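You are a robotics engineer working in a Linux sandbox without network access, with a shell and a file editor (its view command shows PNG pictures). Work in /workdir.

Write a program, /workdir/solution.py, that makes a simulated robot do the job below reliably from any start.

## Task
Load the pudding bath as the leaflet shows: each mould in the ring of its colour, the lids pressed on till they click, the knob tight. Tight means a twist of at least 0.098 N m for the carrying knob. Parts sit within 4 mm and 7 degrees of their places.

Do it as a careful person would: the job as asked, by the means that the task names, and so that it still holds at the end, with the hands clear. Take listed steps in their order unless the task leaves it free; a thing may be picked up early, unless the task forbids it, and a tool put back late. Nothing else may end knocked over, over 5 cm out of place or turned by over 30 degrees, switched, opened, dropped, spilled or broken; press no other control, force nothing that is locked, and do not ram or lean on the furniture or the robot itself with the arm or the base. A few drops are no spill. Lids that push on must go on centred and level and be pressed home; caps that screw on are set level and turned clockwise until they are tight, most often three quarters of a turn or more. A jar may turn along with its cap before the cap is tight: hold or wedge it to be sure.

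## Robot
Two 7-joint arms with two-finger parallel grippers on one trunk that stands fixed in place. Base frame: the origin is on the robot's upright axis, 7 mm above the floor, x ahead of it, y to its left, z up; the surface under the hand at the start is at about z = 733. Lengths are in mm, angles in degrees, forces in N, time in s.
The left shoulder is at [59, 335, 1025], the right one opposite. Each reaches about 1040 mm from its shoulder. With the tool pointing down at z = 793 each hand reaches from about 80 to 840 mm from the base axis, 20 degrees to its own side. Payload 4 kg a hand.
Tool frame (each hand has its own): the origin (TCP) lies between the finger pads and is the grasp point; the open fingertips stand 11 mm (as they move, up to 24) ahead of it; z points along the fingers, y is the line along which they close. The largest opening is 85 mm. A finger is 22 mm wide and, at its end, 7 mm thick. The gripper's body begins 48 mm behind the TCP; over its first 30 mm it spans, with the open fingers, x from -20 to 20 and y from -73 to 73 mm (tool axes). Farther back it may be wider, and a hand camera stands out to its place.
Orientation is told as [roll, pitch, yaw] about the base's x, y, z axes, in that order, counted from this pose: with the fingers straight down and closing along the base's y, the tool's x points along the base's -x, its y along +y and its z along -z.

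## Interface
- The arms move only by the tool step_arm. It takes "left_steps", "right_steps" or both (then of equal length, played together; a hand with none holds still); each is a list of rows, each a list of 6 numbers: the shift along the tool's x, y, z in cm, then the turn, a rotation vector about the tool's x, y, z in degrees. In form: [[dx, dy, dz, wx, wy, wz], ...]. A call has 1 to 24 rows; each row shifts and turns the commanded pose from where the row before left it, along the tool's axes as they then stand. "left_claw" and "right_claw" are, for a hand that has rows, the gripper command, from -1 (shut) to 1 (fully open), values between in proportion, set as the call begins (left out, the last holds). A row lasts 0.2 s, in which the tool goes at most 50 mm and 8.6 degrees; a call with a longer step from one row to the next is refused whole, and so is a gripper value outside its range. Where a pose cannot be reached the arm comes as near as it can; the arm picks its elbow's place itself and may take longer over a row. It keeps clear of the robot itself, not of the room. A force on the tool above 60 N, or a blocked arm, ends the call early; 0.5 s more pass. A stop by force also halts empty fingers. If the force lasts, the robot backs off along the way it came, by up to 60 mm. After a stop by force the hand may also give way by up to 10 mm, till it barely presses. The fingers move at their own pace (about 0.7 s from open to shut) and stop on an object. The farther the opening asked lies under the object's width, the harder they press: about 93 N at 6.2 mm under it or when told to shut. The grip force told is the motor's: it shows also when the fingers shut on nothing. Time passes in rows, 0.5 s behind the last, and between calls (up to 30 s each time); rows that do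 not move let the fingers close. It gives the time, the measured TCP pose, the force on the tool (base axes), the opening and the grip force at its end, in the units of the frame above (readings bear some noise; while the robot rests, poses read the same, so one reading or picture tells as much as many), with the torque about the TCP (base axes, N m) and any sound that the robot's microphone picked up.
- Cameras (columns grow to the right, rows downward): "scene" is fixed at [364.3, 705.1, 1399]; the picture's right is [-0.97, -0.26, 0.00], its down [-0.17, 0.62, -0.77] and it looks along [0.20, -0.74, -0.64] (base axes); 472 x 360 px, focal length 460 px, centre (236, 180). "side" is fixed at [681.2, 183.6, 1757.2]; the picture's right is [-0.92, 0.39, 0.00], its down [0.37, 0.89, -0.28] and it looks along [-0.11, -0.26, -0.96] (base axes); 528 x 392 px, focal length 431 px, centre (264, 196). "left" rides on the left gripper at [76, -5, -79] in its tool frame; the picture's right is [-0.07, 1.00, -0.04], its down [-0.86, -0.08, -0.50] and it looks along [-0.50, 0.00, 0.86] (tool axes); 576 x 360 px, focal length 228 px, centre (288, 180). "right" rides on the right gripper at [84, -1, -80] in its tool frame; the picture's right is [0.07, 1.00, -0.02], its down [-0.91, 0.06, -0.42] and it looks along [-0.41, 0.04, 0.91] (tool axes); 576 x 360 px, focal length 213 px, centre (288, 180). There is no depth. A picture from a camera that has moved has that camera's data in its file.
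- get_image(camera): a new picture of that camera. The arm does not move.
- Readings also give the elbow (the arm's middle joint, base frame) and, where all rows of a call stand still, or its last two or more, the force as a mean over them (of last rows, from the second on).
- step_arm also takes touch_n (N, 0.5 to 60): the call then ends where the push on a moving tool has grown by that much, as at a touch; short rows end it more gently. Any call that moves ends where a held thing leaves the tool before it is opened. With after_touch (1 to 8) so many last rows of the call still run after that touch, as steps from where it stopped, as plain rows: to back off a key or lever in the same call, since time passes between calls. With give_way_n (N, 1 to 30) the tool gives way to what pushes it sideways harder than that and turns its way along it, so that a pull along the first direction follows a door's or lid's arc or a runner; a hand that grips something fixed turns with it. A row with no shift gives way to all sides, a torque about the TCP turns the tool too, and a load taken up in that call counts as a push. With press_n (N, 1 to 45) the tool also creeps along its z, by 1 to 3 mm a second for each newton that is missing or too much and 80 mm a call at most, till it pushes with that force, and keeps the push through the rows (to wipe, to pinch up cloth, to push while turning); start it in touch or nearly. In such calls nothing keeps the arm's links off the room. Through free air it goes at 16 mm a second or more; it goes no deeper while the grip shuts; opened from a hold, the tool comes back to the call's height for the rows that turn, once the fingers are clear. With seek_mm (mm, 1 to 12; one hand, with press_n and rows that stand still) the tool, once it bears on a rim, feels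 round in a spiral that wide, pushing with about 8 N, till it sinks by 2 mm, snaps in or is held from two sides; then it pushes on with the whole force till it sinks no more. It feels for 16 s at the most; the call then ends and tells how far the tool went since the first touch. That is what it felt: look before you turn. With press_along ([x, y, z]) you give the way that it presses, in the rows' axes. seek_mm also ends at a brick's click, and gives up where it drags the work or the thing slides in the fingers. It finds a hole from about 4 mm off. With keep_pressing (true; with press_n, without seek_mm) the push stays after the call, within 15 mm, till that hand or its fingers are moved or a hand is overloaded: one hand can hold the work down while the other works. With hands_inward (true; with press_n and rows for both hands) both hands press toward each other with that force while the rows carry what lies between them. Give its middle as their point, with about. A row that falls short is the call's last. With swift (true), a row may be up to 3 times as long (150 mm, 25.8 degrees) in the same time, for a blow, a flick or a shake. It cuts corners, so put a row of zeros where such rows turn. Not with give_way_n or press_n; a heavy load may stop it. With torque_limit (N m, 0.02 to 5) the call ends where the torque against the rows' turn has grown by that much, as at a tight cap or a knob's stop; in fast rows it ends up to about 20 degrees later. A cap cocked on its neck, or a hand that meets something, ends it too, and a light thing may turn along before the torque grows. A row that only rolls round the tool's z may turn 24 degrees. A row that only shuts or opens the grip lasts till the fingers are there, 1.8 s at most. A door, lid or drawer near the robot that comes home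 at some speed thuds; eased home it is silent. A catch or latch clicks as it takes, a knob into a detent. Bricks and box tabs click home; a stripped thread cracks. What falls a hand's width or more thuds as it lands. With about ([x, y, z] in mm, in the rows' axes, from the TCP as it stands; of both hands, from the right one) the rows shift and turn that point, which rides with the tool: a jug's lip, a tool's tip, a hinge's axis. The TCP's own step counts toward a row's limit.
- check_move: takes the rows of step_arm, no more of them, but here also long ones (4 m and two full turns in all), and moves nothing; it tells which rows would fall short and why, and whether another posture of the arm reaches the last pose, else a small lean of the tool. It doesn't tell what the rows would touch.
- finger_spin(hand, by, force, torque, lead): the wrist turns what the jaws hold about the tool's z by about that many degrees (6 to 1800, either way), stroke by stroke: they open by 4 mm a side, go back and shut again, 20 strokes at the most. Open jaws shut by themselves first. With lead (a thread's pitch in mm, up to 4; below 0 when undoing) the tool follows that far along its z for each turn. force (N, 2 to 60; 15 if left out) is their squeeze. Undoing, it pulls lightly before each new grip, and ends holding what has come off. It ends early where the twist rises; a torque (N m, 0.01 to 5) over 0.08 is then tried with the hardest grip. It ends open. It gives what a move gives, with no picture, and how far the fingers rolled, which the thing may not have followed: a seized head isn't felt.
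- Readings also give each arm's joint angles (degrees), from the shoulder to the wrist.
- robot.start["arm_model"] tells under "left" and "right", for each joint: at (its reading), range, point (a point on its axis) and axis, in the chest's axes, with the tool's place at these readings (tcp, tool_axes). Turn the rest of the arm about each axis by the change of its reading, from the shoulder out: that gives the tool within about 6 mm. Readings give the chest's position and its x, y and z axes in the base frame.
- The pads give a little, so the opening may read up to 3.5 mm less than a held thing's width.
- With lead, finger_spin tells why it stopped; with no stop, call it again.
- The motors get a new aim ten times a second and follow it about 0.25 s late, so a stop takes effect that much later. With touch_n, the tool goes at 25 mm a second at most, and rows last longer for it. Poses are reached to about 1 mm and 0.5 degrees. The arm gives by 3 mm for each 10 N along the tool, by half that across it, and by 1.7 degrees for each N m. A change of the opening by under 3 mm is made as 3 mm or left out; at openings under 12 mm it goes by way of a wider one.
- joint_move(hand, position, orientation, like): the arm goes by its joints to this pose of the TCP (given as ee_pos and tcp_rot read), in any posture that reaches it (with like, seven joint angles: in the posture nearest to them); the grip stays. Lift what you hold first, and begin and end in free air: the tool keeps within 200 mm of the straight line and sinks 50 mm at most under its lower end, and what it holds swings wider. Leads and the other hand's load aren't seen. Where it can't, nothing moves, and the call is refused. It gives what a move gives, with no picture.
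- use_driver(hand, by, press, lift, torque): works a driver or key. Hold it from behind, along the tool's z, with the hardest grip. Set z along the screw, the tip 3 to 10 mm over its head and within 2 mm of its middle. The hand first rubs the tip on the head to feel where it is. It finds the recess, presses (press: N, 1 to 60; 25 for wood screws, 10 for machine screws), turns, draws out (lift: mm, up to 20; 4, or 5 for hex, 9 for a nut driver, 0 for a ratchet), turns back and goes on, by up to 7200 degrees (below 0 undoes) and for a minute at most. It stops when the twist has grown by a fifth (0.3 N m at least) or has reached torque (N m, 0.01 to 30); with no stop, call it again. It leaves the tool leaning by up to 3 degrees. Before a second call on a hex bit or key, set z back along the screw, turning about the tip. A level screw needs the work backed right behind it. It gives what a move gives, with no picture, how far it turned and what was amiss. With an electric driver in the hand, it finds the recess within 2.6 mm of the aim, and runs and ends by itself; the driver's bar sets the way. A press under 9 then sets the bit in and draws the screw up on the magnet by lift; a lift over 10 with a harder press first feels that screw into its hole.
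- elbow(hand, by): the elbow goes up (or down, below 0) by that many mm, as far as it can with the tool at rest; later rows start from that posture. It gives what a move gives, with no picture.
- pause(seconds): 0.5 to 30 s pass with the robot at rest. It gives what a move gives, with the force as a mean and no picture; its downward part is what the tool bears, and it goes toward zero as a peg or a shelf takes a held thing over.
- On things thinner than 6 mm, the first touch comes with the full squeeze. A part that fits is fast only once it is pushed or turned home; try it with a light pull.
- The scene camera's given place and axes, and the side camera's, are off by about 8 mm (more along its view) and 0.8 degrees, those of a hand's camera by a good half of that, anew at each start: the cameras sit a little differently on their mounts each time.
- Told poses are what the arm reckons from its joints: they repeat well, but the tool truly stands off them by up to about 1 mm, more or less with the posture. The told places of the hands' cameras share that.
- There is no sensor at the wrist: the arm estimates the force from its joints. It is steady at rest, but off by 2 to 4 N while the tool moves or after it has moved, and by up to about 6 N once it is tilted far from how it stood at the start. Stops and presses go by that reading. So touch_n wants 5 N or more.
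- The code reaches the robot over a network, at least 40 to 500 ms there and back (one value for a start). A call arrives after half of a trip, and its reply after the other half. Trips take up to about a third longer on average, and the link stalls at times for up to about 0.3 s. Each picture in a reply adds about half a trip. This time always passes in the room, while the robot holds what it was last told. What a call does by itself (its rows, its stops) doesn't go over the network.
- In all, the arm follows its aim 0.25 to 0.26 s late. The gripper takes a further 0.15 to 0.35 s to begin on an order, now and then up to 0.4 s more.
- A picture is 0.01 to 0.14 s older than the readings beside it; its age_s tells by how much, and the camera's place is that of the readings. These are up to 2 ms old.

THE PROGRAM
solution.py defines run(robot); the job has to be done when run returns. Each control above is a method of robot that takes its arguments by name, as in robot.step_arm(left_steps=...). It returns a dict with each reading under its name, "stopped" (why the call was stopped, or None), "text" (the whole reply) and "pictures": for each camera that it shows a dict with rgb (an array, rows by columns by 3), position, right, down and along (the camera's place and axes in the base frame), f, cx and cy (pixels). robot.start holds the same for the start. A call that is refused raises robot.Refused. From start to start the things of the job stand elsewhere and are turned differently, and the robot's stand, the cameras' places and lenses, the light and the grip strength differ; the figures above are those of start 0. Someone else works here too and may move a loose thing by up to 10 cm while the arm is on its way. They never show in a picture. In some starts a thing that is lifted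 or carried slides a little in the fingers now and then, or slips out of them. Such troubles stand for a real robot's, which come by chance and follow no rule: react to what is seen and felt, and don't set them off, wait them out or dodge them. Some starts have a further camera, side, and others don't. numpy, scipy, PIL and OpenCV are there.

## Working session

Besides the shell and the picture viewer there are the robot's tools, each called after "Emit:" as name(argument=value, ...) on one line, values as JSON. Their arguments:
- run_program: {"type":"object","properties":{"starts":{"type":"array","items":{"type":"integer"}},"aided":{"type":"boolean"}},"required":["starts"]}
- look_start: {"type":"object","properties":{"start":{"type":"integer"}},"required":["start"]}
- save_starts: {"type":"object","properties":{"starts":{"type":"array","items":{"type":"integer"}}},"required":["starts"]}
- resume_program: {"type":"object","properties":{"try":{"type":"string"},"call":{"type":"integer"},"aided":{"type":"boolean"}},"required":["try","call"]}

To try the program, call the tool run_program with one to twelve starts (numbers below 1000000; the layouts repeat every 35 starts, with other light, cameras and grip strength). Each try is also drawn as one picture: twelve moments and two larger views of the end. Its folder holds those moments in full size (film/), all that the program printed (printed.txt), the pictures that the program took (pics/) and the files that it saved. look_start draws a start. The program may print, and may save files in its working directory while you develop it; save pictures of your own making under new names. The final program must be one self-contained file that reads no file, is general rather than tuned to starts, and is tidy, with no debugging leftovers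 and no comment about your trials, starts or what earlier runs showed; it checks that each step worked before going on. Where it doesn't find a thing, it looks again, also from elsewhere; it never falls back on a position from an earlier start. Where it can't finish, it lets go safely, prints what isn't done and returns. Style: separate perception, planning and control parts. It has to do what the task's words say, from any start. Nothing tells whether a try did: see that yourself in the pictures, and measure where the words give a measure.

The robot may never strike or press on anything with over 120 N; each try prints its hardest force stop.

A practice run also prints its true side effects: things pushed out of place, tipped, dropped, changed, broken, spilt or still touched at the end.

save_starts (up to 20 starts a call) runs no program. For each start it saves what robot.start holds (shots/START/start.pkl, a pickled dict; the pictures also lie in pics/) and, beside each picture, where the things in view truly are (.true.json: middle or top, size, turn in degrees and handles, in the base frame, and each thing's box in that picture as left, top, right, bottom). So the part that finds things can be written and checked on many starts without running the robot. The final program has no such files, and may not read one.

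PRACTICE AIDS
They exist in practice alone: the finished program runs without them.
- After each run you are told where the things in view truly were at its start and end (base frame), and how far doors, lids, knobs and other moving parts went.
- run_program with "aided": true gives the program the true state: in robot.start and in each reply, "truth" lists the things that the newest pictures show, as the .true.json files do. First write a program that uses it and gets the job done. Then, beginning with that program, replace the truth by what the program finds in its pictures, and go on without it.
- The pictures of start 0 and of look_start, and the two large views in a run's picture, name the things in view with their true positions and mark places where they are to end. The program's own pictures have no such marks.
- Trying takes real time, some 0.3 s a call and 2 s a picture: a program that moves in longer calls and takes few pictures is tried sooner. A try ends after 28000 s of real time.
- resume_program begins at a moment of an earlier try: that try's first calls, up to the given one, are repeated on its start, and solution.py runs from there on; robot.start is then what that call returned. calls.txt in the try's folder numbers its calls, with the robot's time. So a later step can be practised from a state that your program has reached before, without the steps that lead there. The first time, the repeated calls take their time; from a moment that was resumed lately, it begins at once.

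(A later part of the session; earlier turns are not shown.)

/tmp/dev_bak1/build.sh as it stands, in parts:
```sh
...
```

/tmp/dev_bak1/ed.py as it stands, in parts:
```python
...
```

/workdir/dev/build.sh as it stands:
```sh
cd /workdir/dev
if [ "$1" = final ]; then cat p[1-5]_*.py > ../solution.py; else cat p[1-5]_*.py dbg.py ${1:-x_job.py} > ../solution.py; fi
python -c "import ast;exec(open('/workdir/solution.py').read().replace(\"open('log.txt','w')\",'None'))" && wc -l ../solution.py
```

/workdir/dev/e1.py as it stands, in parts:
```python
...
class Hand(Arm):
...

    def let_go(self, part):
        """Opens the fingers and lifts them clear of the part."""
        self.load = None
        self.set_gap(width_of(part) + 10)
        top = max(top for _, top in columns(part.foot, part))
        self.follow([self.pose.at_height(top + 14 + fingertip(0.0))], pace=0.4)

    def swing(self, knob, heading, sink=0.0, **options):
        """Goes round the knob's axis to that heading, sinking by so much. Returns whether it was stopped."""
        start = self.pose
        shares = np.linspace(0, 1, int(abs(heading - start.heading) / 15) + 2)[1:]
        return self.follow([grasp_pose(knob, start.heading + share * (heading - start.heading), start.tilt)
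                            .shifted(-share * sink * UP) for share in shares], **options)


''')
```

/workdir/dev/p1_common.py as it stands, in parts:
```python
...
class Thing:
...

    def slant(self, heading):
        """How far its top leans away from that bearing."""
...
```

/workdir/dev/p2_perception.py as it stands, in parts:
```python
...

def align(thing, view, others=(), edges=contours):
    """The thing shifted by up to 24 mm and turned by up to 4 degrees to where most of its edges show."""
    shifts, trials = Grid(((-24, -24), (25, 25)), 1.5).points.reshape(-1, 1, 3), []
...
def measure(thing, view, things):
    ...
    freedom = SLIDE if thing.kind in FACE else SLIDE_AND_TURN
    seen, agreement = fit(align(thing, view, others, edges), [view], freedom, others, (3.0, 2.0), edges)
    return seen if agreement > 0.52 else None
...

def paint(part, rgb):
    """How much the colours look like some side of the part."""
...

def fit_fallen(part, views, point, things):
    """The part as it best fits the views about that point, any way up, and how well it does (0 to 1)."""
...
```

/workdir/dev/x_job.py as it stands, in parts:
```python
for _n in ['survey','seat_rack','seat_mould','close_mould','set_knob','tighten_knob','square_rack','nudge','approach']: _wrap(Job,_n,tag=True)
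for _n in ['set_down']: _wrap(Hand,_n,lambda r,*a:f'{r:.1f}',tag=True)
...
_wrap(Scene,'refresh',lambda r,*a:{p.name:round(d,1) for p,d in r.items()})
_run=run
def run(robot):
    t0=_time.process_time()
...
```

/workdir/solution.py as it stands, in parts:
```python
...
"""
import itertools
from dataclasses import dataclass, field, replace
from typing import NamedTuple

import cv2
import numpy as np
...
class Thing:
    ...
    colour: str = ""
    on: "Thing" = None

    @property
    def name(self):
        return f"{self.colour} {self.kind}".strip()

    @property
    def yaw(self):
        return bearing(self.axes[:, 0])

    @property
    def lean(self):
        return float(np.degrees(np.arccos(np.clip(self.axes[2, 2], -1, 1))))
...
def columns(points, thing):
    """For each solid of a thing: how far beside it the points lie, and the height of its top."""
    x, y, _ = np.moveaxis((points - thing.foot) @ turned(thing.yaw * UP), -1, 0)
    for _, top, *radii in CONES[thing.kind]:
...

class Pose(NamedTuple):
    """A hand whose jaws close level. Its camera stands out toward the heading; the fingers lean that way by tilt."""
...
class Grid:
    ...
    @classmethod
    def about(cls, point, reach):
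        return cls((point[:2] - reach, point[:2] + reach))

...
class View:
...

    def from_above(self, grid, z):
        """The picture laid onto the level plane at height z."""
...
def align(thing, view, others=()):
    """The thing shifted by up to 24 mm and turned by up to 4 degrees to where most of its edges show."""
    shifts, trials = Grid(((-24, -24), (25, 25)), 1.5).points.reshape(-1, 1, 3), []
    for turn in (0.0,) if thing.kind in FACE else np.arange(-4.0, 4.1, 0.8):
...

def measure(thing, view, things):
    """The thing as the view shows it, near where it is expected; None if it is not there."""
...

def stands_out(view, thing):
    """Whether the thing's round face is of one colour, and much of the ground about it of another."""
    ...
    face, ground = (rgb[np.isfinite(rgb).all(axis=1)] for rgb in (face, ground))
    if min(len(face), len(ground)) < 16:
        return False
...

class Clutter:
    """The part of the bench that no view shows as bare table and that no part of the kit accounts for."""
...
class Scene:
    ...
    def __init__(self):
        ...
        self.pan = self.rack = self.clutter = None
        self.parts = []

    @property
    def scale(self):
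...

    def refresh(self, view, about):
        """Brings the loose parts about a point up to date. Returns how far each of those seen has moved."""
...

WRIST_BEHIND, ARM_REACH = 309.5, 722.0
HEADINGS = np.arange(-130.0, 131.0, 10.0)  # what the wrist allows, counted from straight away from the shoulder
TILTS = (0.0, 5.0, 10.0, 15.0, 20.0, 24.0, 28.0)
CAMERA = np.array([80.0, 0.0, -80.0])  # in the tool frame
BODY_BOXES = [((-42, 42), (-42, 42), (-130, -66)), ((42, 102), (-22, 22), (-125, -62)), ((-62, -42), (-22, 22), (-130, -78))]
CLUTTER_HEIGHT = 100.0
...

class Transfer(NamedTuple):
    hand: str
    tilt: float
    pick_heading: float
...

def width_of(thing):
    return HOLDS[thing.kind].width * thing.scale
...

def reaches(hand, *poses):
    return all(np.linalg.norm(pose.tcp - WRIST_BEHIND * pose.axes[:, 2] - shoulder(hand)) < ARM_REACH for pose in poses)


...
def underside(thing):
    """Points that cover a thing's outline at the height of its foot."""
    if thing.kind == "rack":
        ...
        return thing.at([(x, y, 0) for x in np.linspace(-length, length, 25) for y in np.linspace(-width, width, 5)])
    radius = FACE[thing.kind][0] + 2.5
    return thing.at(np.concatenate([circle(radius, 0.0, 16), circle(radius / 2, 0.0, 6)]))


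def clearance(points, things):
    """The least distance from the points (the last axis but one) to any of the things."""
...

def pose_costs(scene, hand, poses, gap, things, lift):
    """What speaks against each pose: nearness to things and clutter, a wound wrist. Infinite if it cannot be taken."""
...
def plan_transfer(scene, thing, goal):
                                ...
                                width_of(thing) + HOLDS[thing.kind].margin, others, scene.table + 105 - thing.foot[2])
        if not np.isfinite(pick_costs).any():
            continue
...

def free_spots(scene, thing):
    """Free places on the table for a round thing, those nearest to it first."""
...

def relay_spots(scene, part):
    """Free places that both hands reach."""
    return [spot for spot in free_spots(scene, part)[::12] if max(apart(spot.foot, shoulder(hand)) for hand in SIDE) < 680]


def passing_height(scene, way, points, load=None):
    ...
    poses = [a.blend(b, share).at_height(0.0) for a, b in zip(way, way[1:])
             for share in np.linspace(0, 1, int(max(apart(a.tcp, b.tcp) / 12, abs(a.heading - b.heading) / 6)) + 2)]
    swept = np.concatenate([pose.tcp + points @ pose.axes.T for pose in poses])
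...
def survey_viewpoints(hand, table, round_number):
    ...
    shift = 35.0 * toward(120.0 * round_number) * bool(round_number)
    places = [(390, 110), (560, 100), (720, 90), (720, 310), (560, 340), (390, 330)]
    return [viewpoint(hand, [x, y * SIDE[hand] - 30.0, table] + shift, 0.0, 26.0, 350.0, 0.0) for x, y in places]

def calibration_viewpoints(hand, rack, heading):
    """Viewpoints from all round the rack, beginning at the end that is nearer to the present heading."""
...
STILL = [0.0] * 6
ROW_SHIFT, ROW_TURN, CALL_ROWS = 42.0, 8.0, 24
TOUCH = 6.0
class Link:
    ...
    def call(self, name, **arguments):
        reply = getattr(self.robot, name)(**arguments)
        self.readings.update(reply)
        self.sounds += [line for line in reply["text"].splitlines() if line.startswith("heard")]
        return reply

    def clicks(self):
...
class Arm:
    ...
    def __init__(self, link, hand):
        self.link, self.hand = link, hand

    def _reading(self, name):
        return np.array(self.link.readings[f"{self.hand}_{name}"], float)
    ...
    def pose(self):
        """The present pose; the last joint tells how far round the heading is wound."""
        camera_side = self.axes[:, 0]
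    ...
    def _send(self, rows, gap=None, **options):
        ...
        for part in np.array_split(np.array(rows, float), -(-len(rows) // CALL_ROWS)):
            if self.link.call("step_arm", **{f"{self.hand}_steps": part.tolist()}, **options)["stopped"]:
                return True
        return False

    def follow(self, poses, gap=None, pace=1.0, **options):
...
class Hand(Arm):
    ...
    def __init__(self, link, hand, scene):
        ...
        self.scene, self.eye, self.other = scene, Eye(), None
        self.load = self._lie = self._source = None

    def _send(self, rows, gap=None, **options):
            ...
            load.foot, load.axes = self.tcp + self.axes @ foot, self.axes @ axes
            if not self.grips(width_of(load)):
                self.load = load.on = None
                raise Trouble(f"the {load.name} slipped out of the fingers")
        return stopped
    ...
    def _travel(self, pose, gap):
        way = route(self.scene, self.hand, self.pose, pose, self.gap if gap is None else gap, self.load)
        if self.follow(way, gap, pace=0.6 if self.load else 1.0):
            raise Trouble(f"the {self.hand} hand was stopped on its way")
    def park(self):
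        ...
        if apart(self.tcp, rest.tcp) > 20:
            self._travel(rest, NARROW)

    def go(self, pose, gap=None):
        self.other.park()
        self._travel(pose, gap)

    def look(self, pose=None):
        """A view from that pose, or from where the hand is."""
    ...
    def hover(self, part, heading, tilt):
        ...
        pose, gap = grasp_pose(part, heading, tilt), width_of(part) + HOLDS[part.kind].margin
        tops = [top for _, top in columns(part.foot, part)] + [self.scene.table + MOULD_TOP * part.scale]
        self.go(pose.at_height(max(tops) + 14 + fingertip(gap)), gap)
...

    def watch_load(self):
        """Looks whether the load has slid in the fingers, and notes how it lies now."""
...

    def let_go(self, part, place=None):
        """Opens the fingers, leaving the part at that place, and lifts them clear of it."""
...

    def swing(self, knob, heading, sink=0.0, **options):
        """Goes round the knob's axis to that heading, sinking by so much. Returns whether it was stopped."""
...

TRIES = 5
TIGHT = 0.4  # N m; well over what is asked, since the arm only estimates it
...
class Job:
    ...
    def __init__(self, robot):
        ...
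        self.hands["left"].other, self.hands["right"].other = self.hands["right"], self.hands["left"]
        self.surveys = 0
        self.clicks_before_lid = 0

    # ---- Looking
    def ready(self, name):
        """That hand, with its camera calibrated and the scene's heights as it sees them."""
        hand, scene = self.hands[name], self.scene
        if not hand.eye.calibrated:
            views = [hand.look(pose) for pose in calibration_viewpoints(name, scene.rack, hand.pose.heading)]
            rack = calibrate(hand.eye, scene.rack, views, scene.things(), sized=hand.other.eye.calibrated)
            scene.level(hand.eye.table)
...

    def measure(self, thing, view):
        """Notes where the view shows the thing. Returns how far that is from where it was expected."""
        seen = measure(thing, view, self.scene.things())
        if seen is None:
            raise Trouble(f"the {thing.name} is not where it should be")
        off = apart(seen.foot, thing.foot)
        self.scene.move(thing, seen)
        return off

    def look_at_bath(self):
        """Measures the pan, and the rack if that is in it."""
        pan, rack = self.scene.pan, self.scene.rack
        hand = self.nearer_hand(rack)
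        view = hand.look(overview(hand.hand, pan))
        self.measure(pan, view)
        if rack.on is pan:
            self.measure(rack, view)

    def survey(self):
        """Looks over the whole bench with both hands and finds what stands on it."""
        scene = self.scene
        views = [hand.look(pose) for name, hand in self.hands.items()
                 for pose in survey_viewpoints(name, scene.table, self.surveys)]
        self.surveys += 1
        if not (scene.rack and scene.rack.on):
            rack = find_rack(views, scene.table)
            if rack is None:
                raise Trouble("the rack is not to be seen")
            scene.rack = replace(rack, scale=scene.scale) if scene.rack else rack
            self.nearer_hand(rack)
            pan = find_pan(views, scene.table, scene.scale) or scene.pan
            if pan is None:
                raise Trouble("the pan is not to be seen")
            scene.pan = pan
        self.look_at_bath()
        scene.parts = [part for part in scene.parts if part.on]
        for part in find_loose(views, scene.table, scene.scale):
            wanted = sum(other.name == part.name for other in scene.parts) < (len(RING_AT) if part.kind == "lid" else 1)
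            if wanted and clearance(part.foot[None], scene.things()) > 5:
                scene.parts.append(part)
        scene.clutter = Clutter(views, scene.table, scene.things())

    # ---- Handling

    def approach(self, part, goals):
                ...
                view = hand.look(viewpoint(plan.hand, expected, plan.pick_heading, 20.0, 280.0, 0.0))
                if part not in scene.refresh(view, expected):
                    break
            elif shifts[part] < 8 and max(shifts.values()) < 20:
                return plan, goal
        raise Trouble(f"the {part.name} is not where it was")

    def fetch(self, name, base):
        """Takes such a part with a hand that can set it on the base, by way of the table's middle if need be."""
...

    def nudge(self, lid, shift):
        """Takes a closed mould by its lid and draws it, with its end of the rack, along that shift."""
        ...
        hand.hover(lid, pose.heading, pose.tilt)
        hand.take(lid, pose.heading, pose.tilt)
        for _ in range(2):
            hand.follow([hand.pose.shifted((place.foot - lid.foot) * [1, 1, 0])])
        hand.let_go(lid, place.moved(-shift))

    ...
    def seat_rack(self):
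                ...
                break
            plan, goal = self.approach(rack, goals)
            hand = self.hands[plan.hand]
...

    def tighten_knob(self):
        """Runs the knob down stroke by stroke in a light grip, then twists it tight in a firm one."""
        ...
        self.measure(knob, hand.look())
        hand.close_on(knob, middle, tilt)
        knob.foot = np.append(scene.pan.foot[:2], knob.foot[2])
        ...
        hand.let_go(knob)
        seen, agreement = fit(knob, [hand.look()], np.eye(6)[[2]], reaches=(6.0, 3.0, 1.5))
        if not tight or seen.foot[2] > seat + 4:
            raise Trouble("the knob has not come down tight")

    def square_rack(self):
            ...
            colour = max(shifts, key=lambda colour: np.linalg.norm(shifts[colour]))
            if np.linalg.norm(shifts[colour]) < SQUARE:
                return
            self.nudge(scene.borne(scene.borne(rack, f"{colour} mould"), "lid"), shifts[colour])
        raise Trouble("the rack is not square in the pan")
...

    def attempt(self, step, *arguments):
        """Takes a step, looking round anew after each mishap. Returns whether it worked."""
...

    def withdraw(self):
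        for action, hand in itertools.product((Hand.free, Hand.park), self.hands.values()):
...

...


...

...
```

```bash
cd /workdir/dev && python - <<'E'
from ed import *
sub(P1,
'import itertools\nfrom dataclasses import dataclass, field, replace\n','import itertools\nfrom collections import Counter\nfrom dataclasses import dataclass, field, replace\nfrom functools import partial\n',
'''    on: "Thing" = None
''','''    on: "Thing" = None
    astray: bool = False  # it has fallen, and is not known to stand upright on the table
''',
'''    x, y, _ = np.moveaxis((points - thing.foot)''','''    if thing.astray:
        for middle, radius in zip(*thing.discs()):
            yield np.linalg.norm((points - middle)[..., :2], axis=-1) - radius, middle[2] + radius * np.sin(np.radians(thing.lean))
        return
    x, y, _ = np.moveaxis((points - thing.foot)''',
'''    def slant(self, heading):''','''    @property
    def bottom(self):
        middles, radii = self.discs()
        return float((middles[:, 2] - radii * np.sin(np.radians(self.lean))).min())

    @property
    def top(self):
        return max(top for _, top in columns(self.foot, self))

    def slant(self, heading):''')

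sub(P2,
'def align(thing, view, others=(), edges=contours):\n    """The thing shifted by up to 24 mm and turned','def align(thing, view, others=(), edges=contours, reach=24.0):\n    """The thing shifted within the reach and turned',
'Grid(((-24, -24), (25, 25)), 1.5)','Grid.about(np.zeros(2), reach, 1.5)',
'''    def about(cls, point, reach):
        return cls((point[:2] - reach, point[:2] + reach))''','''    def about(cls, point, reach, cell=2.0):
        return cls((point[:2] - reach, point[:2] + reach), cell)''',
'def measure(thing, view, things):','def measure(thing, view, things, reach=24.0):',
'fit(align(thing, view, others, edges),','fit(align(thing, view, others, edges, reach),',
'''    def from_above(self, grid, z):''','''    def shows(self, point):
        return np.isfinite(self.colours(point + circle(20.0, 0.0, 6))).all()

    def from_above(self, grid, z):''',
('def stands_out(view, thing):','    if min(len(face)'),'''def colours_about(view, thing, radii):
    """The colours that the view shows on circles about the thing's axis, at the height of its round face."""
    rgb = view.colours(thing.at(np.concatenate([circle(radius, FACE[thing.kind][1], 24) for radius in radii])))
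    return rgb[np.isfinite(rgb).all(axis=1)]


def sits(part, view, things):
    """Whether the view shows the part on its seat. A lid, whose edge is faint against the rack, has to hide the mould."""
    if part.kind == "lid":
        face = colours_about(view, part, (15.0, 23.0))
        return len(face) > 15 and looks_like("lid", face).mean() > 0.8
    seen = measure(part, view, things)
    return seen is not None and apart(seen.foot, part.foot) < 5


def stands_out(view, thing):
    """Whether the thing's round face is of one colour, and much of the ground about it of another."""
    radius = FACE[thing.kind][0]
    face, ground = (colours_about(view, thing, radii) for radii in ((0.55 * radius, 0.75 * radius), (radius + 7, radius + 12)))
''',
'''def paint(part, rgb):''','''# ---- A part that has fallen may lie any way up and on anything: its outline is fitted to several views.

def paint(part, rgb):''',
('def fit_fallen','class Clutter'),'''def has_own_hue(mould, views):
    """Whether the mould's colour shows just inside its outline."""
    rgb = np.concatenate([view.colours(0.93 * mould.at(points) + 0.07 * mould.middle)
                          for view in views for points, _, _ in outline(mould, view)])
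    return np.nanmedian(np.abs(wrap(np.degrees(np.arctan2(rgb @ tint(90.0), rgb @ tint(0.0))) - HUE[mould.colour]))) < 25


def fit_fallen(part, views, table, things):
    """The part as it best fits the views, any way up, and how well it does. It cannot float or lie under the table."""
    near = [thing for thing in things if min(beside for beside, _ in columns(part.middle, thing)) < 45]

    def fitted(start, reaches):
        seen, agreement = fit(start, views, ANY_WAY, near, reaches, outline)
        unlikely = seen.bottom < table - 4 or (seen.bottom > table + 4 and not near)
        return agreement - 0.15 * unlikely - 0.03 * seen.lean / 180, seen

    starts = [part.tipped(lean, way) for lean, count in ((0, 1), (40, 6), (90, 10), (140, 6), (180, 1))
              for way in np.arange(count) * 360.0 / count]
    _, best = max((fitted(start, (10.0, 6.0, 3.0)) for start in starts), key=lambda trial: trial[0])
    reverse, body = best.tipped(180 - best.lean, bearing(-best.axes[:, 2])), np.mean(CONES[part.kind][0][:2]) * UP
    starts = best, reverse.moved(best.at(body) - reverse.at(body))
    return max((fitted(start, (4.0, 2.5, 1.5)) for start in starts), key=lambda trial: trial[0])


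def find_fallen(part, views, table, things, grid, least):
    """The ways that the part may lie which agree with the views by `least` or more, the likeliest first."""
    points = [thing.middle for view in views for _, thing in find_round(view, part.kind, table, part.scale, grid)
              if thing.name == part.name] + find_blobs(part, views, table, grid, things)
    found = []
    for number, point in enumerate(points):
        nearest = sorted((view for view in views if view.shows(point)), key=lambda view: apart(view.origin, point))[:4]
        if len(nearest) > 1 and all(np.linalg.norm(point - tried) > 12 for tried in points[:number]):
            agreement, seen = fit_fallen(part.moved(point - part.middle), nearest, table, things)
            alone = all(np.linalg.norm(seen.middle - thing.middle) > 16 for thing in things if thing.kind in FACE)
            if agreement > least and alone and (part.kind != "mould" or has_own_hue(seen, nearest)):
                found.append((agreement - apart(seen.foot, part.foot) / 1000, seen))
    return [seen for _, seen in sorted(found, key=lambda trial: -trial[0])]


''',
'''        self.parts = []

''','''        self.parts, self.missing = [], []

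''',
'''    def refresh(self, view, about):''','''    def lose(self, part):
        """Notes that it is no longer known where the part is."""
        part.on = None
        if part in self.parts:
            part.astray = True
            self.parts.remove(part)
            self.missing.append(part)

    def regain(self, part, seen):
        """Notes that a missing part lies as seen."""
        part.astray = seen.lean > 8 or abs(seen.foot[2] - self.table) > 4
        self.move(part, seen if part.astray else replace(seen, foot=np.append(seen.middle[:2], self.table), axes=np.eye(3)))
        self.missing.remove(part)
        self.parts.append(part)

    def take_stock(self, views):
        """Adds the loose parts that were not known yet, and misses those that are no longer where they stood."""
        unseen = self.loose()
        for seen in find_loose(views, self.table, self.scale):
            known = [part for part in self.parts + self.missing if part.name == seen.name]
            same = [part for part in known if part in unseen and not part.astray and apart(part.foot, seen.foot) < 15]
            if same:
                unseen.remove(same[0])
                same[0].foot = seen.foot
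            elif len(known) < (len(RING_AT) if seen.kind == "lid" else 1) and clearance(seen.foot[None], self.things()) > 5:
                self.parts.append(seen)
        for part in unseen:
            self.lose(part)

    def refresh(self, view, about):''')

# clearance belongs to the model
s=open(P3).read();i=s.index('def clearance');j=s.index('def pose_costs');cl=s[i:j];open(P3,'w').write(s[:i]+s[j:])
sub(P1,'class Pose(NamedTuple):',cl+'class Pose(NamedTuple):')

sub(P3,
'WRIST_BEHIND, ARM_REACH = 309.5, 722.0','UPPER_ARM, FOREARM, WRIST_BEHIND, ARM_REACH = 422.0, 314.5, 309.5, 722.0',
'''CAMERA = np.array''','''STEEP_TILTS = np.arange(-35.0, 56.0, 10.0)
CAMERA = np.array''',
'((-62, -42), (-22, 22), (-130, -78))]','((-62, -42), (-22, 22), (-130, -78)),\n              ((-45, 45), (-45, 45), (-190, -160))]',
'''

class Transfer(NamedTuple):''','''# Parts that lie on their side or upside down are taken across their bodies: (width, height).
SIDE_HOLDS = {"mould": (49.5, 32.0), "lid": (2 * LID_RADIUS, LID_DECK / 2), "knob": (2 * KNOB_RADIUS + 1, 17.0)}


class Transfer(NamedTuple):''',
'''def width_of(thing):''','''class Righting(NamedTuple):
    hand: str
    width: float
    pick: Pose
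    place: Pose
    cost: float


def width_of(thing):''',
'''def reaches(hand, *poses):
    return all(np.linalg.norm(pose.tcp - WRIST_BEHIND * pose.axes[:, 2] - shoulder(hand)) < ARM_REACH for pose in poses)
''','''def wrist_of(hand, pose):
    """Where the wrist is, counted from the shoulder."""
    return pose.tcp - WRIST_BEHIND * pose.axes[:, 2] - shoulder(hand)


def reaches(hand, *poses):
    return all(np.linalg.norm(wrist_of(hand, pose)) < ARM_REACH for pose in poses)


def bends_well(hand, pose):
    """Whether, with the elbow up, the wrist is bent downward, within its range and not close to the shoulder."""
    wrist = wrist_of(hand, pose)
    span, out = np.linalg.norm(wrist), toward(bearing(wrist))
    if span > ARM_REACH or wrist @ out < 270:
        return False
    slope = np.arcsin(wrist[2] / span) - np.arccos((span ** 2 + FOREARM ** 2 - UPPER_ARM ** 2) / (2 * span * FOREARM))
    forearm, under = np.cos(slope) * out + np.sin(slope) * UP, np.sin(slope) * out - np.cos(slope) * UP
    return pose.axes[:, 2] @ under > 0.15 and pose.axes[:, 2] @ forearm > -0.3
''',
'''def relay_spots(scene, part):
    """Free places that both hands reach."""
    return [spot for spot in free_spots(scene, part)[::12] if max(apart(spot.foot, shoulder(hand)) for hand in SIDE) < 680]
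''','''def plan_righting(scene, part):
    """The best way to take a part that is astray and to set it on a free spot, as near upright as the wrist allows."""
    hold, others, plans = HOLDS[part.kind], scene.things(part), []
    width, height = np.array(SIDE_HOLDS[part.kind] if part.lean > 60 else hold[:2]) * part.scale

    def across(point, heading, tilt):
        pose, lean = Pose(point, heading, tilt), np.radians(tilt)
        lowest = point[2] - 9.0 * np.cos(lean) - 11.0 * abs(np.sin(lean))
        return pose.shifted(pose.axes[:, 2] * (9.0 - fingertip(width)) + max(scene.table + 3 - lowest, 0) * UP)

    def pick_pose(heading, tilt):
        if part.lean > 60:
            return across(part.foot + height * part.axes[:, 2], heading, tilt)
        upright, pose = grasp_pose(replace(part, axes=np.eye(3)), heading, tilt - part.slant(heading)), Pose(part.foot, heading, tilt)
        return pose.shifted(pose.axes @ ((upright.tcp - part.foot) @ upright.axes))

    def rated(hand, poses, gap):
        poses = [pose for pose in poses if bends_well(hand, pose)]
        return poses, pose_costs(scene, hand, poses, gap, others, 60.0) + [(pose.tilt / 40 - 0.25) ** 2 for pose in poses]

    for hand in SIDE:
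        headings = [heading for heading in outward(hand, part.foot) + HEADINGS[2:-2]
                    if abs(part.axes[:, 2] @ toward(heading + 90)) < (0.09 if part.lean > 30 else 0.2)]
        picks, pick_costs = rated(hand, [pick_pose(heading, tilt) for heading in headings for tilt in STEEP_TILTS
                                         if part.lean > 60 or abs(tilt - part.slant(heading)) < 31], width + 16)
        for spot in free_spots(scene, part)[:5] if picks else ():
            places, place_costs = rated(hand, [across(spot.foot + 25 * UP, heading, tilt) for tilt in STEEP_TILTS
                                               for heading in outward(hand, spot.foot) + HEADINGS[4:-4:3]], width + 10)
            for (pick, pick_cost), (place, place_cost) in itertools.product(zip(picks, pick_costs), zip(places, place_costs)):
                lean = abs(wrap(part.slant(pick.heading) + place.tilt - pick.tilt))
                cost = pick_cost + place_cost + lean / 4 + abs(place.heading - pick.heading) / 300
                plans.append(Righting(hand, width, pick, place, cost + apart(spot.foot, part.foot) / 400))
    if not any(np.isfinite(plan.cost) for plan in plans):
        raise Trouble(f"no hand can get at the fallen {part.name}")
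    return min(plans, key=lambda plan: plan.cost)
''',
('def free_spots','def plan_righting'),'''def free_spots(scene, part):
    """The part as it would stand on free places that both hands reach, the nearest first."""
    spots = Grid(((400, -300), (640, 300)), 10.0).points.reshape(-1, 3) + scene.table * UP
    room = np.minimum(clearance(spots[:, None], scene.things(part)), scene.clutter.distance_of(spots))
    chosen = []
    for spot in spots[np.argsort(-room)][:np.sum(room > 55)]:
        if all(apart(spot, shoulder(hand)) < 680 for hand in SIDE) and all(apart(spot, other) > 70 for other in chosen):
            chosen.append(spot)
    return [replace(part, foot=spot, axes=np.eye(3), on=None) for spot in sorted(chosen, key=lambda spot: apart(spot, part.foot))]


''',
'''for share in np.linspace(0, 1, int(max(apart(a.tcp, b.tcp) / 12, abs(a.heading - b.heading) / 6)) + 2)]''',
'''for share in np.linspace(0, 1, int(max(apart(a.tcp, b.tcp) / 12, apart(a[1:], b[1:]) / 6)) + 2)]''',
'''    radius = FACE[thing.kind][0] + 2.5
    return thing.at(np.concatenate([circle(radius, 0.0, 16), circle(radius / 2, 0.0, 6)]))''','''    return thing.at(np.concatenate([circle(max(radii), z, 16) for *ends, in [cone[:2] for cone in CONES[thing.kind]] for z in ends]))''',
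('''    return thing.at(np.concatenate([circle(max(radii)''','\n\n\n'),'''    return thing.at(np.concatenate([circle(max(r0, r1), z, 16) for z0, z1, r0, r1 in CONES[thing.kind] for z in (z0, z1)]))''',
'"""Points that cover a thing\'s outline at the height of its foot."""','"""Points that cover a thing as seen from below."""',
'''        if not np.isfinite(pick_costs).any():''','''        pick_costs += (toward(picks + 90) @ thing.axes[:, 2] / 0.1) ** 2
        if not np.isfinite(pick_costs).any():''',
('    places = [(390, 110)','def calibration_viewpoints'),'''    stations = [(440, 110, 8), (580, 100, 22), (720, 90, 26), (720, 310, 26), (610, 350, 20), (490, 300, 0)]
    return [viewpoint(hand, [x, y * SIDE[hand] - 30.0, table] + shift, 0.0, tilt, 325.0 + tilt, 0.0) for x, y, tilt in stations]


def inspection_viewpoints(hand, point):
    """Viewpoints that show a point from four sides."""
    middle, far = outward(hand, point), apart(shoulder(hand), point) > 560
    stations = [(-120, 22, 200, -10), (0, 28, 210, -85), (120, 22, 200, -10), (0, 0, 215, 80)] if far else [
        (-120, 0, 200, 30), (0, 0, 220, 15), (120, 0, 200, 30), (0, 0, 200, 100)]
    return [viewpoint(hand, point + aside * toward(middle + 90), middle, *rest) for aside, *rest in stations]


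''')

sub(P4,
'ROW_SHIFT, ROW_TURN, CALL_ROWS = 42.0, 8.0, 24','ROW_SHIFT, ROW_TURN, CALL_ROWS = 42.0, 8.0, 20\nEASY_POSTURE = [0.0, 20.0, 0.0, 110.0, 0.0, 50.0, 0.0]',
'''        reply = getattr(self.robot, name)(**arguments)
''','''        try:
            reply = getattr(self.robot, name)(**arguments)
        except self.robot.Refused as refusal:
            raise Trouble(f"the robot refused a call ({refusal})") from refusal
''',
'''        self.link, self.hand = link, hand
''','''        self.link, self.hand = link, hand
        self._heading = outward(hand, self.tcp) - SIDE[hand] * self._reading("joint angles")[6]
''',
('        """The present pose; the last','    @property\n    def gap'),'''        """The present pose, with the heading counted on through all the turns that the wrist has made."""
        camera_side = self.axes[:, 0]
        heading = self._heading + wrap(bearing(camera_side) - self._heading)
        return Pose(self.tcp, heading, float(np.degrees(np.arcsin(camera_side[2]))))

    @property
    def twisted(self):
        """Whether the shoulder or the wrist has swung through to its other side, where it has little room left."""
        joints = self._reading("joint angles")
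        return max(abs(joints[0]), abs(joints[4])) > 110

''',
'''            if self.link.call("step_arm", **{f"{self.hand}_steps": part.tolist()}, **options)["stopped"]:
                return True
        return False
''','''            stopped = self.link.call("step_arm", **{f"{self.hand}_steps": part.tolist()}, **options)["stopped"]
            self._heading = self.pose.heading
            if stopped:
                return True
        return False

    def untwist(self):
        """Takes an easy posture with the tool where it is."""
        self.link.call("joint_move", hand=self.hand, position=self.tcp.tolist(),
                       orientation=self._reading("tcp_rot").tolist(), like=EASY_POSTURE)
''',
'self.load = self._lie = self._source = None','self.load = self._width = self._lie = self._source = None',
'''            if not self.grips(width_of(load)):
                self.load = load.on = None
''','''            if not self.grips(self._width):
                self.load = None
                self.scene.lose(load)
''',
'''        if self.follow(way, gap, pace=0.6 if self.load else 1.0):''','''        if self.follow(way, gap, pace=0.6 if self.load else 1.0) or np.linalg.norm(self.tcp - pose.tcp) > 12:''',
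'''            self._travel(rest, NARROW)

    def go(self, pose, gap=None):
        self.other.park()
''','''            self._travel(rest, NARROW)
        if self.twisted:
            self.untwist()

    def go(self, pose, gap=None):
        self.other.park()
''',
('        tops = [top for _, top','    def watch_load'),'''        self.go(pose.at_height(max(part.top, self.scene.table + MOULD_TOP * part.scale) + 14 + fingertip(gap)), gap)

    def close_on(self, part, pose, width):
        """Comes down round the part from over it and shuts the fingers on it."""
        if self.descend(pose.tcp, (self.tcp[2] - pose.tcp[2] - 8, 6, 0)):
            self.shift(2.5 * UP)
            if self.tcp[2] > pose.tcp[2] + 5:
                raise Trouble(f"the fingers met something over the {part.name}")
        self.set_gap(width - HOLDS[part.kind].squeeze)
        if not self.grips(width):
            self.set_gap(width + 10)
            raise Trouble(f"the fingers did not get hold of the {part.name}")

    def take(self, part, pose, width):
        self.close_on(part, pose, width)
        self.load, self._width, self._source = part, width, self.pose
        across = self.axes[:, 1]
        squared = part.moved(0.0, np.degrees(part.axes[:, 2] @ across) * np.cross(across, part.axes[:, 2]))
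        self._note_lie(squared.moved(across * ((self.tcp - part.foot) @ across)))

''',
('    def let_go(self','    def swing'),'''    def let_go(self, part):
        """Opens the fingers and lifts them clear of the part."""
        self.load = None
        self.set_gap(self.gap + 10)
        self.follow([self.pose.at_height(part.top + 14 + fingertip(0.0))], pace=0.4)

    def leave(self, place):
        """Lets go of the load, which stands at that place."""
        part = self.load
        self.scene.move(part, place)
        self.let_go(part)

    def lay_down(self, pose):
        """Lowers the load toward that pose until it bears, and leaves it to settle as it will."""
        part = self.load
        self.go(pose.shifted(30 * UP))
        self.descend(pose.tcp, (15, -25))
        self.let_go(part)
        self.scene.lose(part)

    def free(self):
        """Puts back what the hand carries, or lets go of what it has hold of."""
        if self.load:
            self.lay_down(self._source)
        elif self.gap > 5 and self.grips(self.gap):
            self.set_gap(self.gap + 10)

''')

sub(P5,
'''        self.surveys = 0
        self.clicks_before_lid = 0
''','''        self.surveys = 0
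        self.finished = set()  # the lids that have clicked, the knob once tight, the rack once square
''',
'''        hand, scene = self.hands[name], self.scene
''','''        hand, scene = self.hands[name], self.scene
        if hand.twisted:
            hand.park()
''',
('    def measure(self, thing, view):','    # ---- Handling'),'''    def measure(self, thing, view):
        """Notes where the view shows the thing. Returns how far that is from where it was expected."""
        things = self.scene.things()
        seen = measure(thing, view, things, 110.0 if thing.kind == "pan" else 24.0)
        if seen is None:
            if thing in self.scene.parts and not any(other.on is thing for other in things):
                self.scene.lose(thing)
            raise Trouble(f"the {thing.name} is not where it should be")
        off = apart(seen.foot, thing.foot)
        self.scene.move(thing, seen)
        return off

    def look_at_bath(self):
        """Measures the pan, and the rack if that is in it."""
        pan, rack = self.scene.pan, self.scene.rack
        hand = self.nearer_hand(rack)
        view = hand.look(overview(hand.hand, pan))
        self.measure(pan, view)
        if rack.on is pan:
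            self.measure(rack, view)

    def find_bath(self, views):
        """Finds the empty rack and the pan. A rack that has been in the hand may lie askew."""
        scene, rack = self.scene, find_rack(views, self.scene.table)
        if rack is None:
            raise Trouble("the rack is not to be seen")
        true_views = [view for view in views if view.eye.calibrated and view.shows(rack.foot)]
        scene.rack = replace(rack, scale=scene.scale) if scene.rack else rack
        if len(true_views) > 1:
            scene.rack = fit(scene.rack, true_views, ANY_WAY, reaches=(14.0, 9.0, 5.0, 2.5, 1.5))[0]
        else:
            self.nearer_hand(rack)
        scene.pan = find_pan(views, scene.table, scene.scale) or scene.pan
        if scene.pan is None:
            raise Trouble("the pan is not to be seen")

    def inspect(self, part, point):
        """Looks for a missing part about that point, from several sides. Returns whether it is there."""
        scene = self.scene
        hand = self.ready(min(SIDE, key=lambda name: abs(apart(shoulder(name), point) - 580)))
        views = [hand.look(pose) for pose in inspection_viewpoints(hand.hand, np.append(point[:2], scene.table + 30))]
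        found = find_fallen(part.moved(point - part.middle), views, scene.table, scene.things(), Grid.about(point, 130.0), 0.62)
        if not found:
            return False
        if apart(found[0].middle, point) > 45:
            return self.inspect(part, found[0].middle)
        scene.regain(part, found[0])
        return True

    def survey(self):
        """Looks over the whole bench with both hands and finds what is on it."""
        scene = self.scene
        views = [hand.look(pose) for name, hand in self.hands.items()
                 for pose in survey_viewpoints(name, scene.table, self.surveys)]
        self.surveys += 1
        if not (scene.rack and scene.rack.on):
            self.find_bath(views)
        if scene.rack.on or clearance(underside(scene.rack) * [1, 1, 0], [scene.pan]) > 0:
            self.look_at_bath()
        scene.take_stock(views)
        for part in list(scene.missing):
            guesses = find_fallen(part, views, scene.table, scene.things(), Grid(cell=3.0), 0.5)
            points = [guess.middle for guess in guesses if scene.clutter.distance_of(guess.middle) > 0]
            any(self.inspect(part, point) for point in [*points[:3], part.middle])
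        if not scene.missing:
            scene.clutter = Clutter(views, scene.table, scene.things())

''',
'''                if part not in scene.refresh(view, expected):
                    break
''','''                if part not in scene.refresh(view, expected):
                    scene.lose(part)
                    break
''',
('    def fetch(self','    def nudge'),'''    def pick(self, part, goals):
        """Takes the part for the first of the goals that can be reached. Returns the hand, its plan and that goal."""
        plan, goal = self.approach(part, goals)
        hand = self.hands[plan.hand]
        hand.take(part, grasp_pose(part, plan.pick_heading, plan.tilt), width_of(part))
        return hand, plan, goal

    def fetch(self, name, base):
        """Takes such a part with a hand that can set it on the base, by way of the table's middle if need be."""
        scene = self.scene
        if not scene.loose(name):
            raise Trouble(f"no {name} is to be seen")
        part = min(scene.loose(name), key=lambda part: apart(part.foot, base.foot))
        for _ in range(2):
            hand, plan, goal = self.pick(part, [seated(part, base), *free_spots(scene, part)])
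            if goal.on:
                return hand, plan
            hand.set_down(goal, plan.place_heading)
            hand.leave(goal)
        raise Trouble(f"no hand can bring the {part.name} to its place")

    def bring(self, name, base, slack):
        """Fetches such a part and sets it on the base, where it may stop `slack` short of its seat."""
        scene = self.scene
        hand, plan = self.fetch(name, base)
        part = hand.load

        def look_at_seat():
            seat = np.append(seated(part, base).foot[:2], scene.rack.at(MOULD_TOP * UP)[2])
            return hand.look_down_on(seat, plan.place_heading, plan.tilt)

        for _ in range(3):
            self.measure(base, look_at_seat())
            if hand.set_down(seated(part, base), plan.place_heading) < slack:
                break
        else:
            raise Trouble(f"the {part.name} does not go onto the {base.name}")
        hand.leave(seated(part, base))
        if not any(sits(part, look(), scene.things()) for look in (hand.look, look_at_seat)):
            scene.lose(part)
            raise Trouble(f"the {part.name} does not sit on the {base.name}")
        return part

    def stand_up(self, part):
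        """Brings a part that is astray to stand on the table; one that lies upside down takes more than one turn."""
        for _ in range(3):
            plan = plan_righting(self.scene, part)
            hand = self.ready(plan.hand)
            hand.go(plan.pick.shifted(55 * UP), plan.width + 16)
            hand.take(part, plan.pick, plan.width)
            hand.lay_down(plan.place)
            if not self.inspect(part, part.middle):
                break
            if not part.astray:
                return
        raise Trouble(f"the {part.name} did not come to stand")

''',
'''        hand.take(lid, pose.heading, pose.tilt)''','''        hand.take(lid, pose, width_of(lid))''',
'hand.let_go(lid, place.moved(-shift))','hand.leave(place.moved(-shift))',
('            plan, goal = self.approach(rack, goals)','    def tighten_knob'),'''            hand, plan, goal = self.pick(rack, goals)
            if not any(hand.set_down(goal, plan.place_heading) < 8 for _ in range(3)):
                raise Trouble("the rack does not go into the pan")
            hand.leave(goal)
        for name in SIDE:
            self.ready(name)
        self.look_at_bath()

    def seat_mould(self, colour):
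        self.bring(f"{colour} mould", self.scene.rack, 5.0)

    def close_mould(self, mould):
        """Lays a lid on the mould, where it centres itself, and presses it till it clicks."""
        scene, clicks = self.scene, self.link.clicks()

        def clicked():
            return self.link.clicks() > clicks

        lid = scene.borne(mould, "lid") or self.bring("lid", mould, 9.0)
        name, pose = plan_reach(scene, lid, lambda *angles: poke_pose(lid.at(LID_TOP * UP), *angles), 0.0)
        hand = self.ready(name)
        for _ in range(2):
            hand.go(pose.shifted(14 * UP), 0.0)
            if hand.descend(pose.tcp, (8, -8)):
                hand.press(HARDEST_PRESS, clicked)
            hand.follow([pose.shifted(20 * UP)], pace=0.4)
            if clicked():
                self.finished.add(lid)
                return
        scene.lose(lid)
        raise Trouble(f"the lid of the {mould.name} did not click")

    def set_knob(self):
        self.bring("knob", self.scene.rack, 2.0)

''',
'hand.close_on(knob, middle, tilt)','hand.close_on(knob, grasp_pose(knob, middle, tilt), width)',
'''        seen, agreement = fit(knob, [hand.look()], np.eye(6)[[2]], reaches=(6.0, 3.0, 1.5))
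        if not tight or seen.foot[2] > seat + 4:
            raise Trouble("the knob has not come down tight")
''','''        seen, _ = fit(knob, [hand.look()], ANY_WAY[[2]], reaches=(6.0, 3.0, 1.5))
        if not tight or seen.foot[2] > seat + 4:
            raise Trouble("the knob has not come down tight")
        self.finished.add(knob)
''',
'''            if np.linalg.norm(shifts[colour]) < SQUARE:
                return''','''            if np.linalg.norm(shifts[colour]) < SQUARE:
                self.finished.add(rack)
                return''',
('    def attempt(self','    def withdraw'),'''    def steps_left(self):
        """The steps that are not done, in the leaflet's order, each as (words, action)."""
        scene, rack = self.scene, self.scene.rack
        moulds, knob = {colour: scene.borne(rack, f"{colour} mould") for colour in RING_AT}, scene.borne(rack, "knob")
        steps = [("rack into the pan", self.seat_rack, rack and rack.on),
                 *((f"{colour} mould into its ring", partial(self.seat_mould, colour), mould) for colour, mould in moulds.items()),
                 *((f"lid onto the {colour} mould", partial(self.close_mould, mould), scene.borne(mould, "lid") in self.finished)
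                   for colour, mould in moulds.items()),
                 ("knob onto the post", self.set_knob, knob),
                 ("knob tight", self.tighten_knob, knob in self.finished),
                 ("rack square in the pan", self.square_rack, rack in self.finished)]
        return [(words, action) for words, action, done in steps if not done]

    def get_bearings(self):
        """Frees the hands, looks round anew and stands up what has fallen."""
        for hand in self.hands.values():
            hand.free()
        self.survey()
        for part in sorted(self.scene.loose(), key=lambda part: -part.top):
            if part.astray:
                self.stand_up(part)

''',
('    def run(self):','def run(robot)'),'''    def run(self):
        mishaps, in_doubt = Counter(), True
        while (steps := self.steps_left()) and mishaps[steps[0][0]] < TRIES:
            words, action = steps[0]
            try:
                (self.get_bearings if in_doubt else action)()
                in_doubt = False
            except Trouble as trouble:
                print(f"Mishap: {trouble}.")
                mishaps[words] += 1
                in_doubt = True
        self.withdraw()
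        print("Not done: " + "; ".join(words for words, _ in steps) + "." if steps else "The pudding bath is loaded.")


''','TRIES = 5','TRIES = 8')
sub('x_job.py',"'nudge','approach']","'nudge','approach','inspect','stand_up']","_run=run","""_wrap(None,'find_fallen',lambda r,*a:[CMP(t) for t in r[:3]])
_wrap(None,'plan_righting',lambda r,s,p:f'!! RIGHT {p.name} {p.lean:.0f} {r.hand[0]} h{r.pick.heading:.0f} t{r.pick.tilt:.0f} > h{r.place.heading:.0f} t{r.place.tilt:.0f} c{r.cost:.0f}')
_wrap(None,'sits',lambda r,t,*a:('' if r else '!! NOSIT ')+CMP(t))
_wrap(Arm,'untwist',lambda r,a:'!! UNTWIST '+str(a._reading('joint angles').round()))
_run=run""")
E
sh build.sh; python -m pyflakes ../solution.py 2>&1 | head; cat t7.py | head -30
```

```text
1887 ../solution.py
python3.13: No module named pyflakes
from lib import *
class NoC:
    def distance_of(self,p): return np.full(p.shape[:-1],200.)
def mkscene(i):
    tr=truth(i);P=[t for t in tr if 'iron pan' in t['name']][0];s=P['size'][0]/354
    sc=Scene();sc.clutter=NoC();sc.pan=tthing(P,s);sc.table=sc.pan.foot[2]
    sc.rack=tthing([t for t in tr if 'mould rack' in t['name']][0],s)
    sc.parts=[tthing(t,s) for t in tr if short(t['name']).split()[-1] in FACE]
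    return sc
if __name__=='__main__':
  for i in range(20):
    sc=mkscene(i);t0=time.time();out=[]
    def do(p,b,turn=0):
        g=seated(p,b).moved(0.,turn*UP);pl=plan_transfer(sc,p,g)
        out.append(f"{p.name[0]}:"+(f"{pl.hand[0]}{pl.tilt:.0f}/{pl.cost:.0f}"+(f"[{pl.pick_heading:.0f},{pl.place_heading:.0f}]" if p.kind=='rack' else '') if pl else 'NONE'))
        sc.move(p,g)
    do(sc.rack,sc.pan)
    for c in RING_AT:
        for m in sc.loose(c+' mould'): do(m,sc.rack)
    for c in RING_AT:
        m=sc.borne(sc.rack,c+' mould')
        if m and sc.loose('lid'):
            l=min(sc.loose('lid'),key=lambda p:apart(p.foot,m.foot));do(l,m)
            h,p=plan_reach(sc,l,lambda h,t:poke_pose(l.at(LID_TOP*UP),h,t),0.);out[-1]+=f"p{p.tilt:.0f}"
    for k in sc.loose('knob'):
        do(k,sc.rack);h,t,a,b=plan_strokes(k);out.append(f'{h[0]} {t} {a-b:.0f}')
    print(i,f'{sc.pan.yaw:.0f}',' '.join(out),f'{time.time()-t0:.1f}s')
```

```bash
cd /workdir/dev && python - <<'E'
from ed import *
sub(P5,
'if thing in self.scene.parts and not any(','if not any(',
('        scene = self.scene\n        hand = self.ready(min(SIDE, key=lambda name: abs','    def survey'),'''        scene = self.scene
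        for _ in range(2):
            hand = self.ready(min(SIDE, key=lambda name: abs(apart(shoulder(name), point) - 580)))
            views = [hand.look(pose) for pose in inspection_viewpoints(hand.hand, np.append(point[:2], scene.table + 30))]
            found = find_fallen(part.moved(point - part.middle), views, scene.table, scene.things(), Grid.about(point, 130.0), 0.62)
            if not found:
                break
            if apart(found[0].middle, point) < 45:
                scene.regain(part, found[0])
                return True
            point = found[0].middle
        return False

''',
'''        self.withdraw()
        print(''','''        self.withdraw()
        steps = self.steps_left()
        print(''')
E
cat > t17.py <<'E'
from lib import *
def one(run):
    eyes,s=eyes_of(run);R=load(run);o=[]
    sv=[r for r in R if r['tag']=='after'];V=[rv(r,eyes) for r in sv];tr=alltruth(sv)
    known=[Thing(*t) for t in pickle.load(open(f'/workdir/runs/{run}/scene.pkl','rb'))];T=known[0].foot[2]
    sc=Scene();sc.table=T;sc.pan,sc.rack,*sc.parts=known
    sc.parts+=[tthing(t,s) for t in tr if short(t['name']).split()[-1] in FACE and t['tilt']<2 and t['foot_top_z'][0]<T+4]
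    for tag in dict.fromkeys(r['tag'] for r in R if r['tag'].startswith('near')):
        _,n,c,t=tag.split(':');c=np.array(eval(c));n=n.split();part=Thing(n[-1],c,s,colour=n[0] if len(n)>1 else '',astray=True)
        vs=[rv(r,eyes) for r in R if r['tag']==tag];t0=time.time()
        f=find_fallen(part,vs,T,sc.things(),Grid.about(c,130.),.62)
        o.append(f'{run[9:]} {part.name} {t}: {[(round(x.lean),round(apart(x.middle,c))) for x in f]} {time.time()-t0:.0f}s')
        if f: sc.parts.append(f[0])
    sc.clutter=Clutter(V,T,sc.things())
    for p in sc.parts:
        if p.astray:
            t0=time.time()
            try: r=plan_righting(sc,p);o.append(f'   {p.name} {p.lean:.0f} {r.hand[0]} h{r.pick.heading-outward(r.hand,p.foot):.0f} t{r.pick.tilt:.0f} > h{r.place.heading-outward(r.hand,r.place.tcp):.0f} t{r.place.tilt:.0f} left {wrap(p.slant(r.pick.heading)+r.place.tilt-r.pick.tilt):.0f} c{r.cost:.0f} spots {len(free_spots(sc,p))} {time.time()-t0:.1f}s')
            except Trouble as e:o.append('   '+str(e))
    return o
print('\n'.join(l for o in pmap(one,runs('019*')) for l in o))
E
time OMP_NUM_THREADS=1 python t17.py
```

```text
1 yellow mould 84: [(84, 1)] 3s
1 lid 142: [(143, 1)] 8s
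1 lid 0: [(0, 1), (142, 105), (142, 106)] 8s
1 lid 142: [(143, 0)] 8s
1 knob 90: [(89, 1)] 7s
   yellow mould 84 l h30 t25 > h0 t-35 left 24 c8 spots 13 0.7s
   lid 143 r h70 t-35 > h61 t55 left -53 c24 spots 10 0.9s
   lid 0 r h0 t15 > h0 t15 left 0 c5 spots 9 1.3s
   lid 143 r h50 t5 > h61 t55 left -93 c26 spots 9 0.4s
   no hand can get at the fallen knob
14 lid 11: [(10, 0), (1, 110), (1, 92)] 8s
14 lid 0: [(1, 0)] 7s
14 lid 0: [(1, 1)] 7s
   lid 10 r h-10 t15 > h0 t25 left 0 c1 spots 9 0.7s
   lid 1 l h-10 t5 > h-0 t5 left 0 c1 spots 9 0.8s
   lid 1 l h0 t15 > h0 t15 left 0 c5 spots 9 0.8s
3 red mould 51: [(52, 0)] 4s
3 green mould 84: [(83, 0)] 3s
3 lid 0: [(1, 1)] 9s
3 lid 9: [(8, 1)] 6s
3 knob 90: [(90, 1), (89, 1)] 6s
   no hand can get at the fallen red mould
   green mould 83 r h-50 t25 > h0 t-35 left 23 c8 spots 11 0.8s
   lid 1 l h0 t5 > h0 t5 left 0 c1 spots 8 1.4s
   lid 8 r h60 t5 > h0 t5 left -0 c1 spots 8 1.2s
   knob 90 l h-50 t35 > h0 t-35 left 20 c8 spots 7 0.4s
6 yellow mould 0: [(1, 0)] 8s
6 lid 38: [(37, 0)] 9s
6 knob 88: [] 14s
   yellow mould 1 r h0 t15 > h0 t15 left -0 c0 spots 8 1.0s
   lid 37 r h50 t45 > h0 t5 left -3 c2 spots 8 0.2s
9 lid 180: [(179, 1)] 6s
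9 lid 57: [(56, 0)] 9s
9 knob 0: [(6, 1)] 14s
   lid 179 r h60 t-35 > h61 t55 left -90 c26 spots 7 1.6s
   lid 56 l h50 t45 > h0 t-5 left 6 c3 spots 5 0.2s
   knob 6 l h-30 t15 > h-0 t15 left -1 c1 spots 5 0.9s
real	1m31.030s
user	2m40.290s
sys	0m0.500s
```

```bash
cd /workdir/dev && python - <<'E'
from ed import *
sub(P3,'''if part.lean > 60 or abs(tilt - part.slant(heading)) < 31], width + 16)''','''if part.lean > 60 or abs(tilt - part.slant(heading)) < askew], width + 16)''',
'''    def across(point, heading, tilt):''','''    askew = 31.0 if part.kind == "lid" else 56.0

    def across(point, heading, tilt):''','''* part.scale

    askew''','''* part.scale
    askew''')
E
cat > x_drop2_tail.py <<'E'
_pick=Job.pick;_D={}
def _p(job,part,goals):
    hand,plan,goal=r=_pick(job,part,goals);sc=job.scene
    if not _D:
        _D['rng']=rng=np.random.default_rng(int(abs(job.link.robot.start['left_ee_pos'][0])*10)+SEED)
        _D['when']={int(rng.integers(1,5)),int(rng.integers(5,9)),9}|({0} if rng.random()<RACKP else set());_D['n']=0
    rng=_D['rng'];k=sum(isinstance(p.on,Thing) for p in sc.things())
    if k in _D['when'] and goal.on:
        _D['when'].remove(k)
        if part.kind=='rack':
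            pose=grasp_pose(part,plan.pick_heading,plan.tilt);pose=pose.shifted((goal.foot-part.foot)*rng.uniform(.5,1)+50*UP)
        elif rng.random()<.35:
            p=goal.foot+(part.foot-goal.foot)/apart(part.foot,goal.foot)*rng.uniform(15,70);p[2]=sc.table+120
            pose=Pose(p,plan.place_heading,plan.tilt)
        else:
            p=part.foot+(goal.foot-part.foot)*.2;p[2]=sc.table+(105 if part.kind=='mould' else 85)
            pose=hand.pose._replace(tcp=p)
            for t in (rng.uniform(30,45),-30):
                if bends_well(hand.hand,pose._replace(tilt=plan.tilt+t)): pose=pose._replace(tilt=min(plan.tilt+t,55));break
        pts=np.concatenate([hand_points(hand.gap),(underside(part)-hand.tcp)@hand.axes])
        pose=drawn_in(hand.hand,pose.at_height(max(pose.tcp[2],passing_height(sc,[pose,pose],pts,part))))
        hand.go(pose);LOG('!! DROP',part.name);hand.set_gap(hand.gap+14)
    return r
Job.pick=_p
E
(cat x_job.py; echo "SEED=0;RACKP=.5"; cat x_drop2_tail.py) > x_drop2.py; sh build.sh x_drop2.py
```

```text
1916 ../solution.py
```

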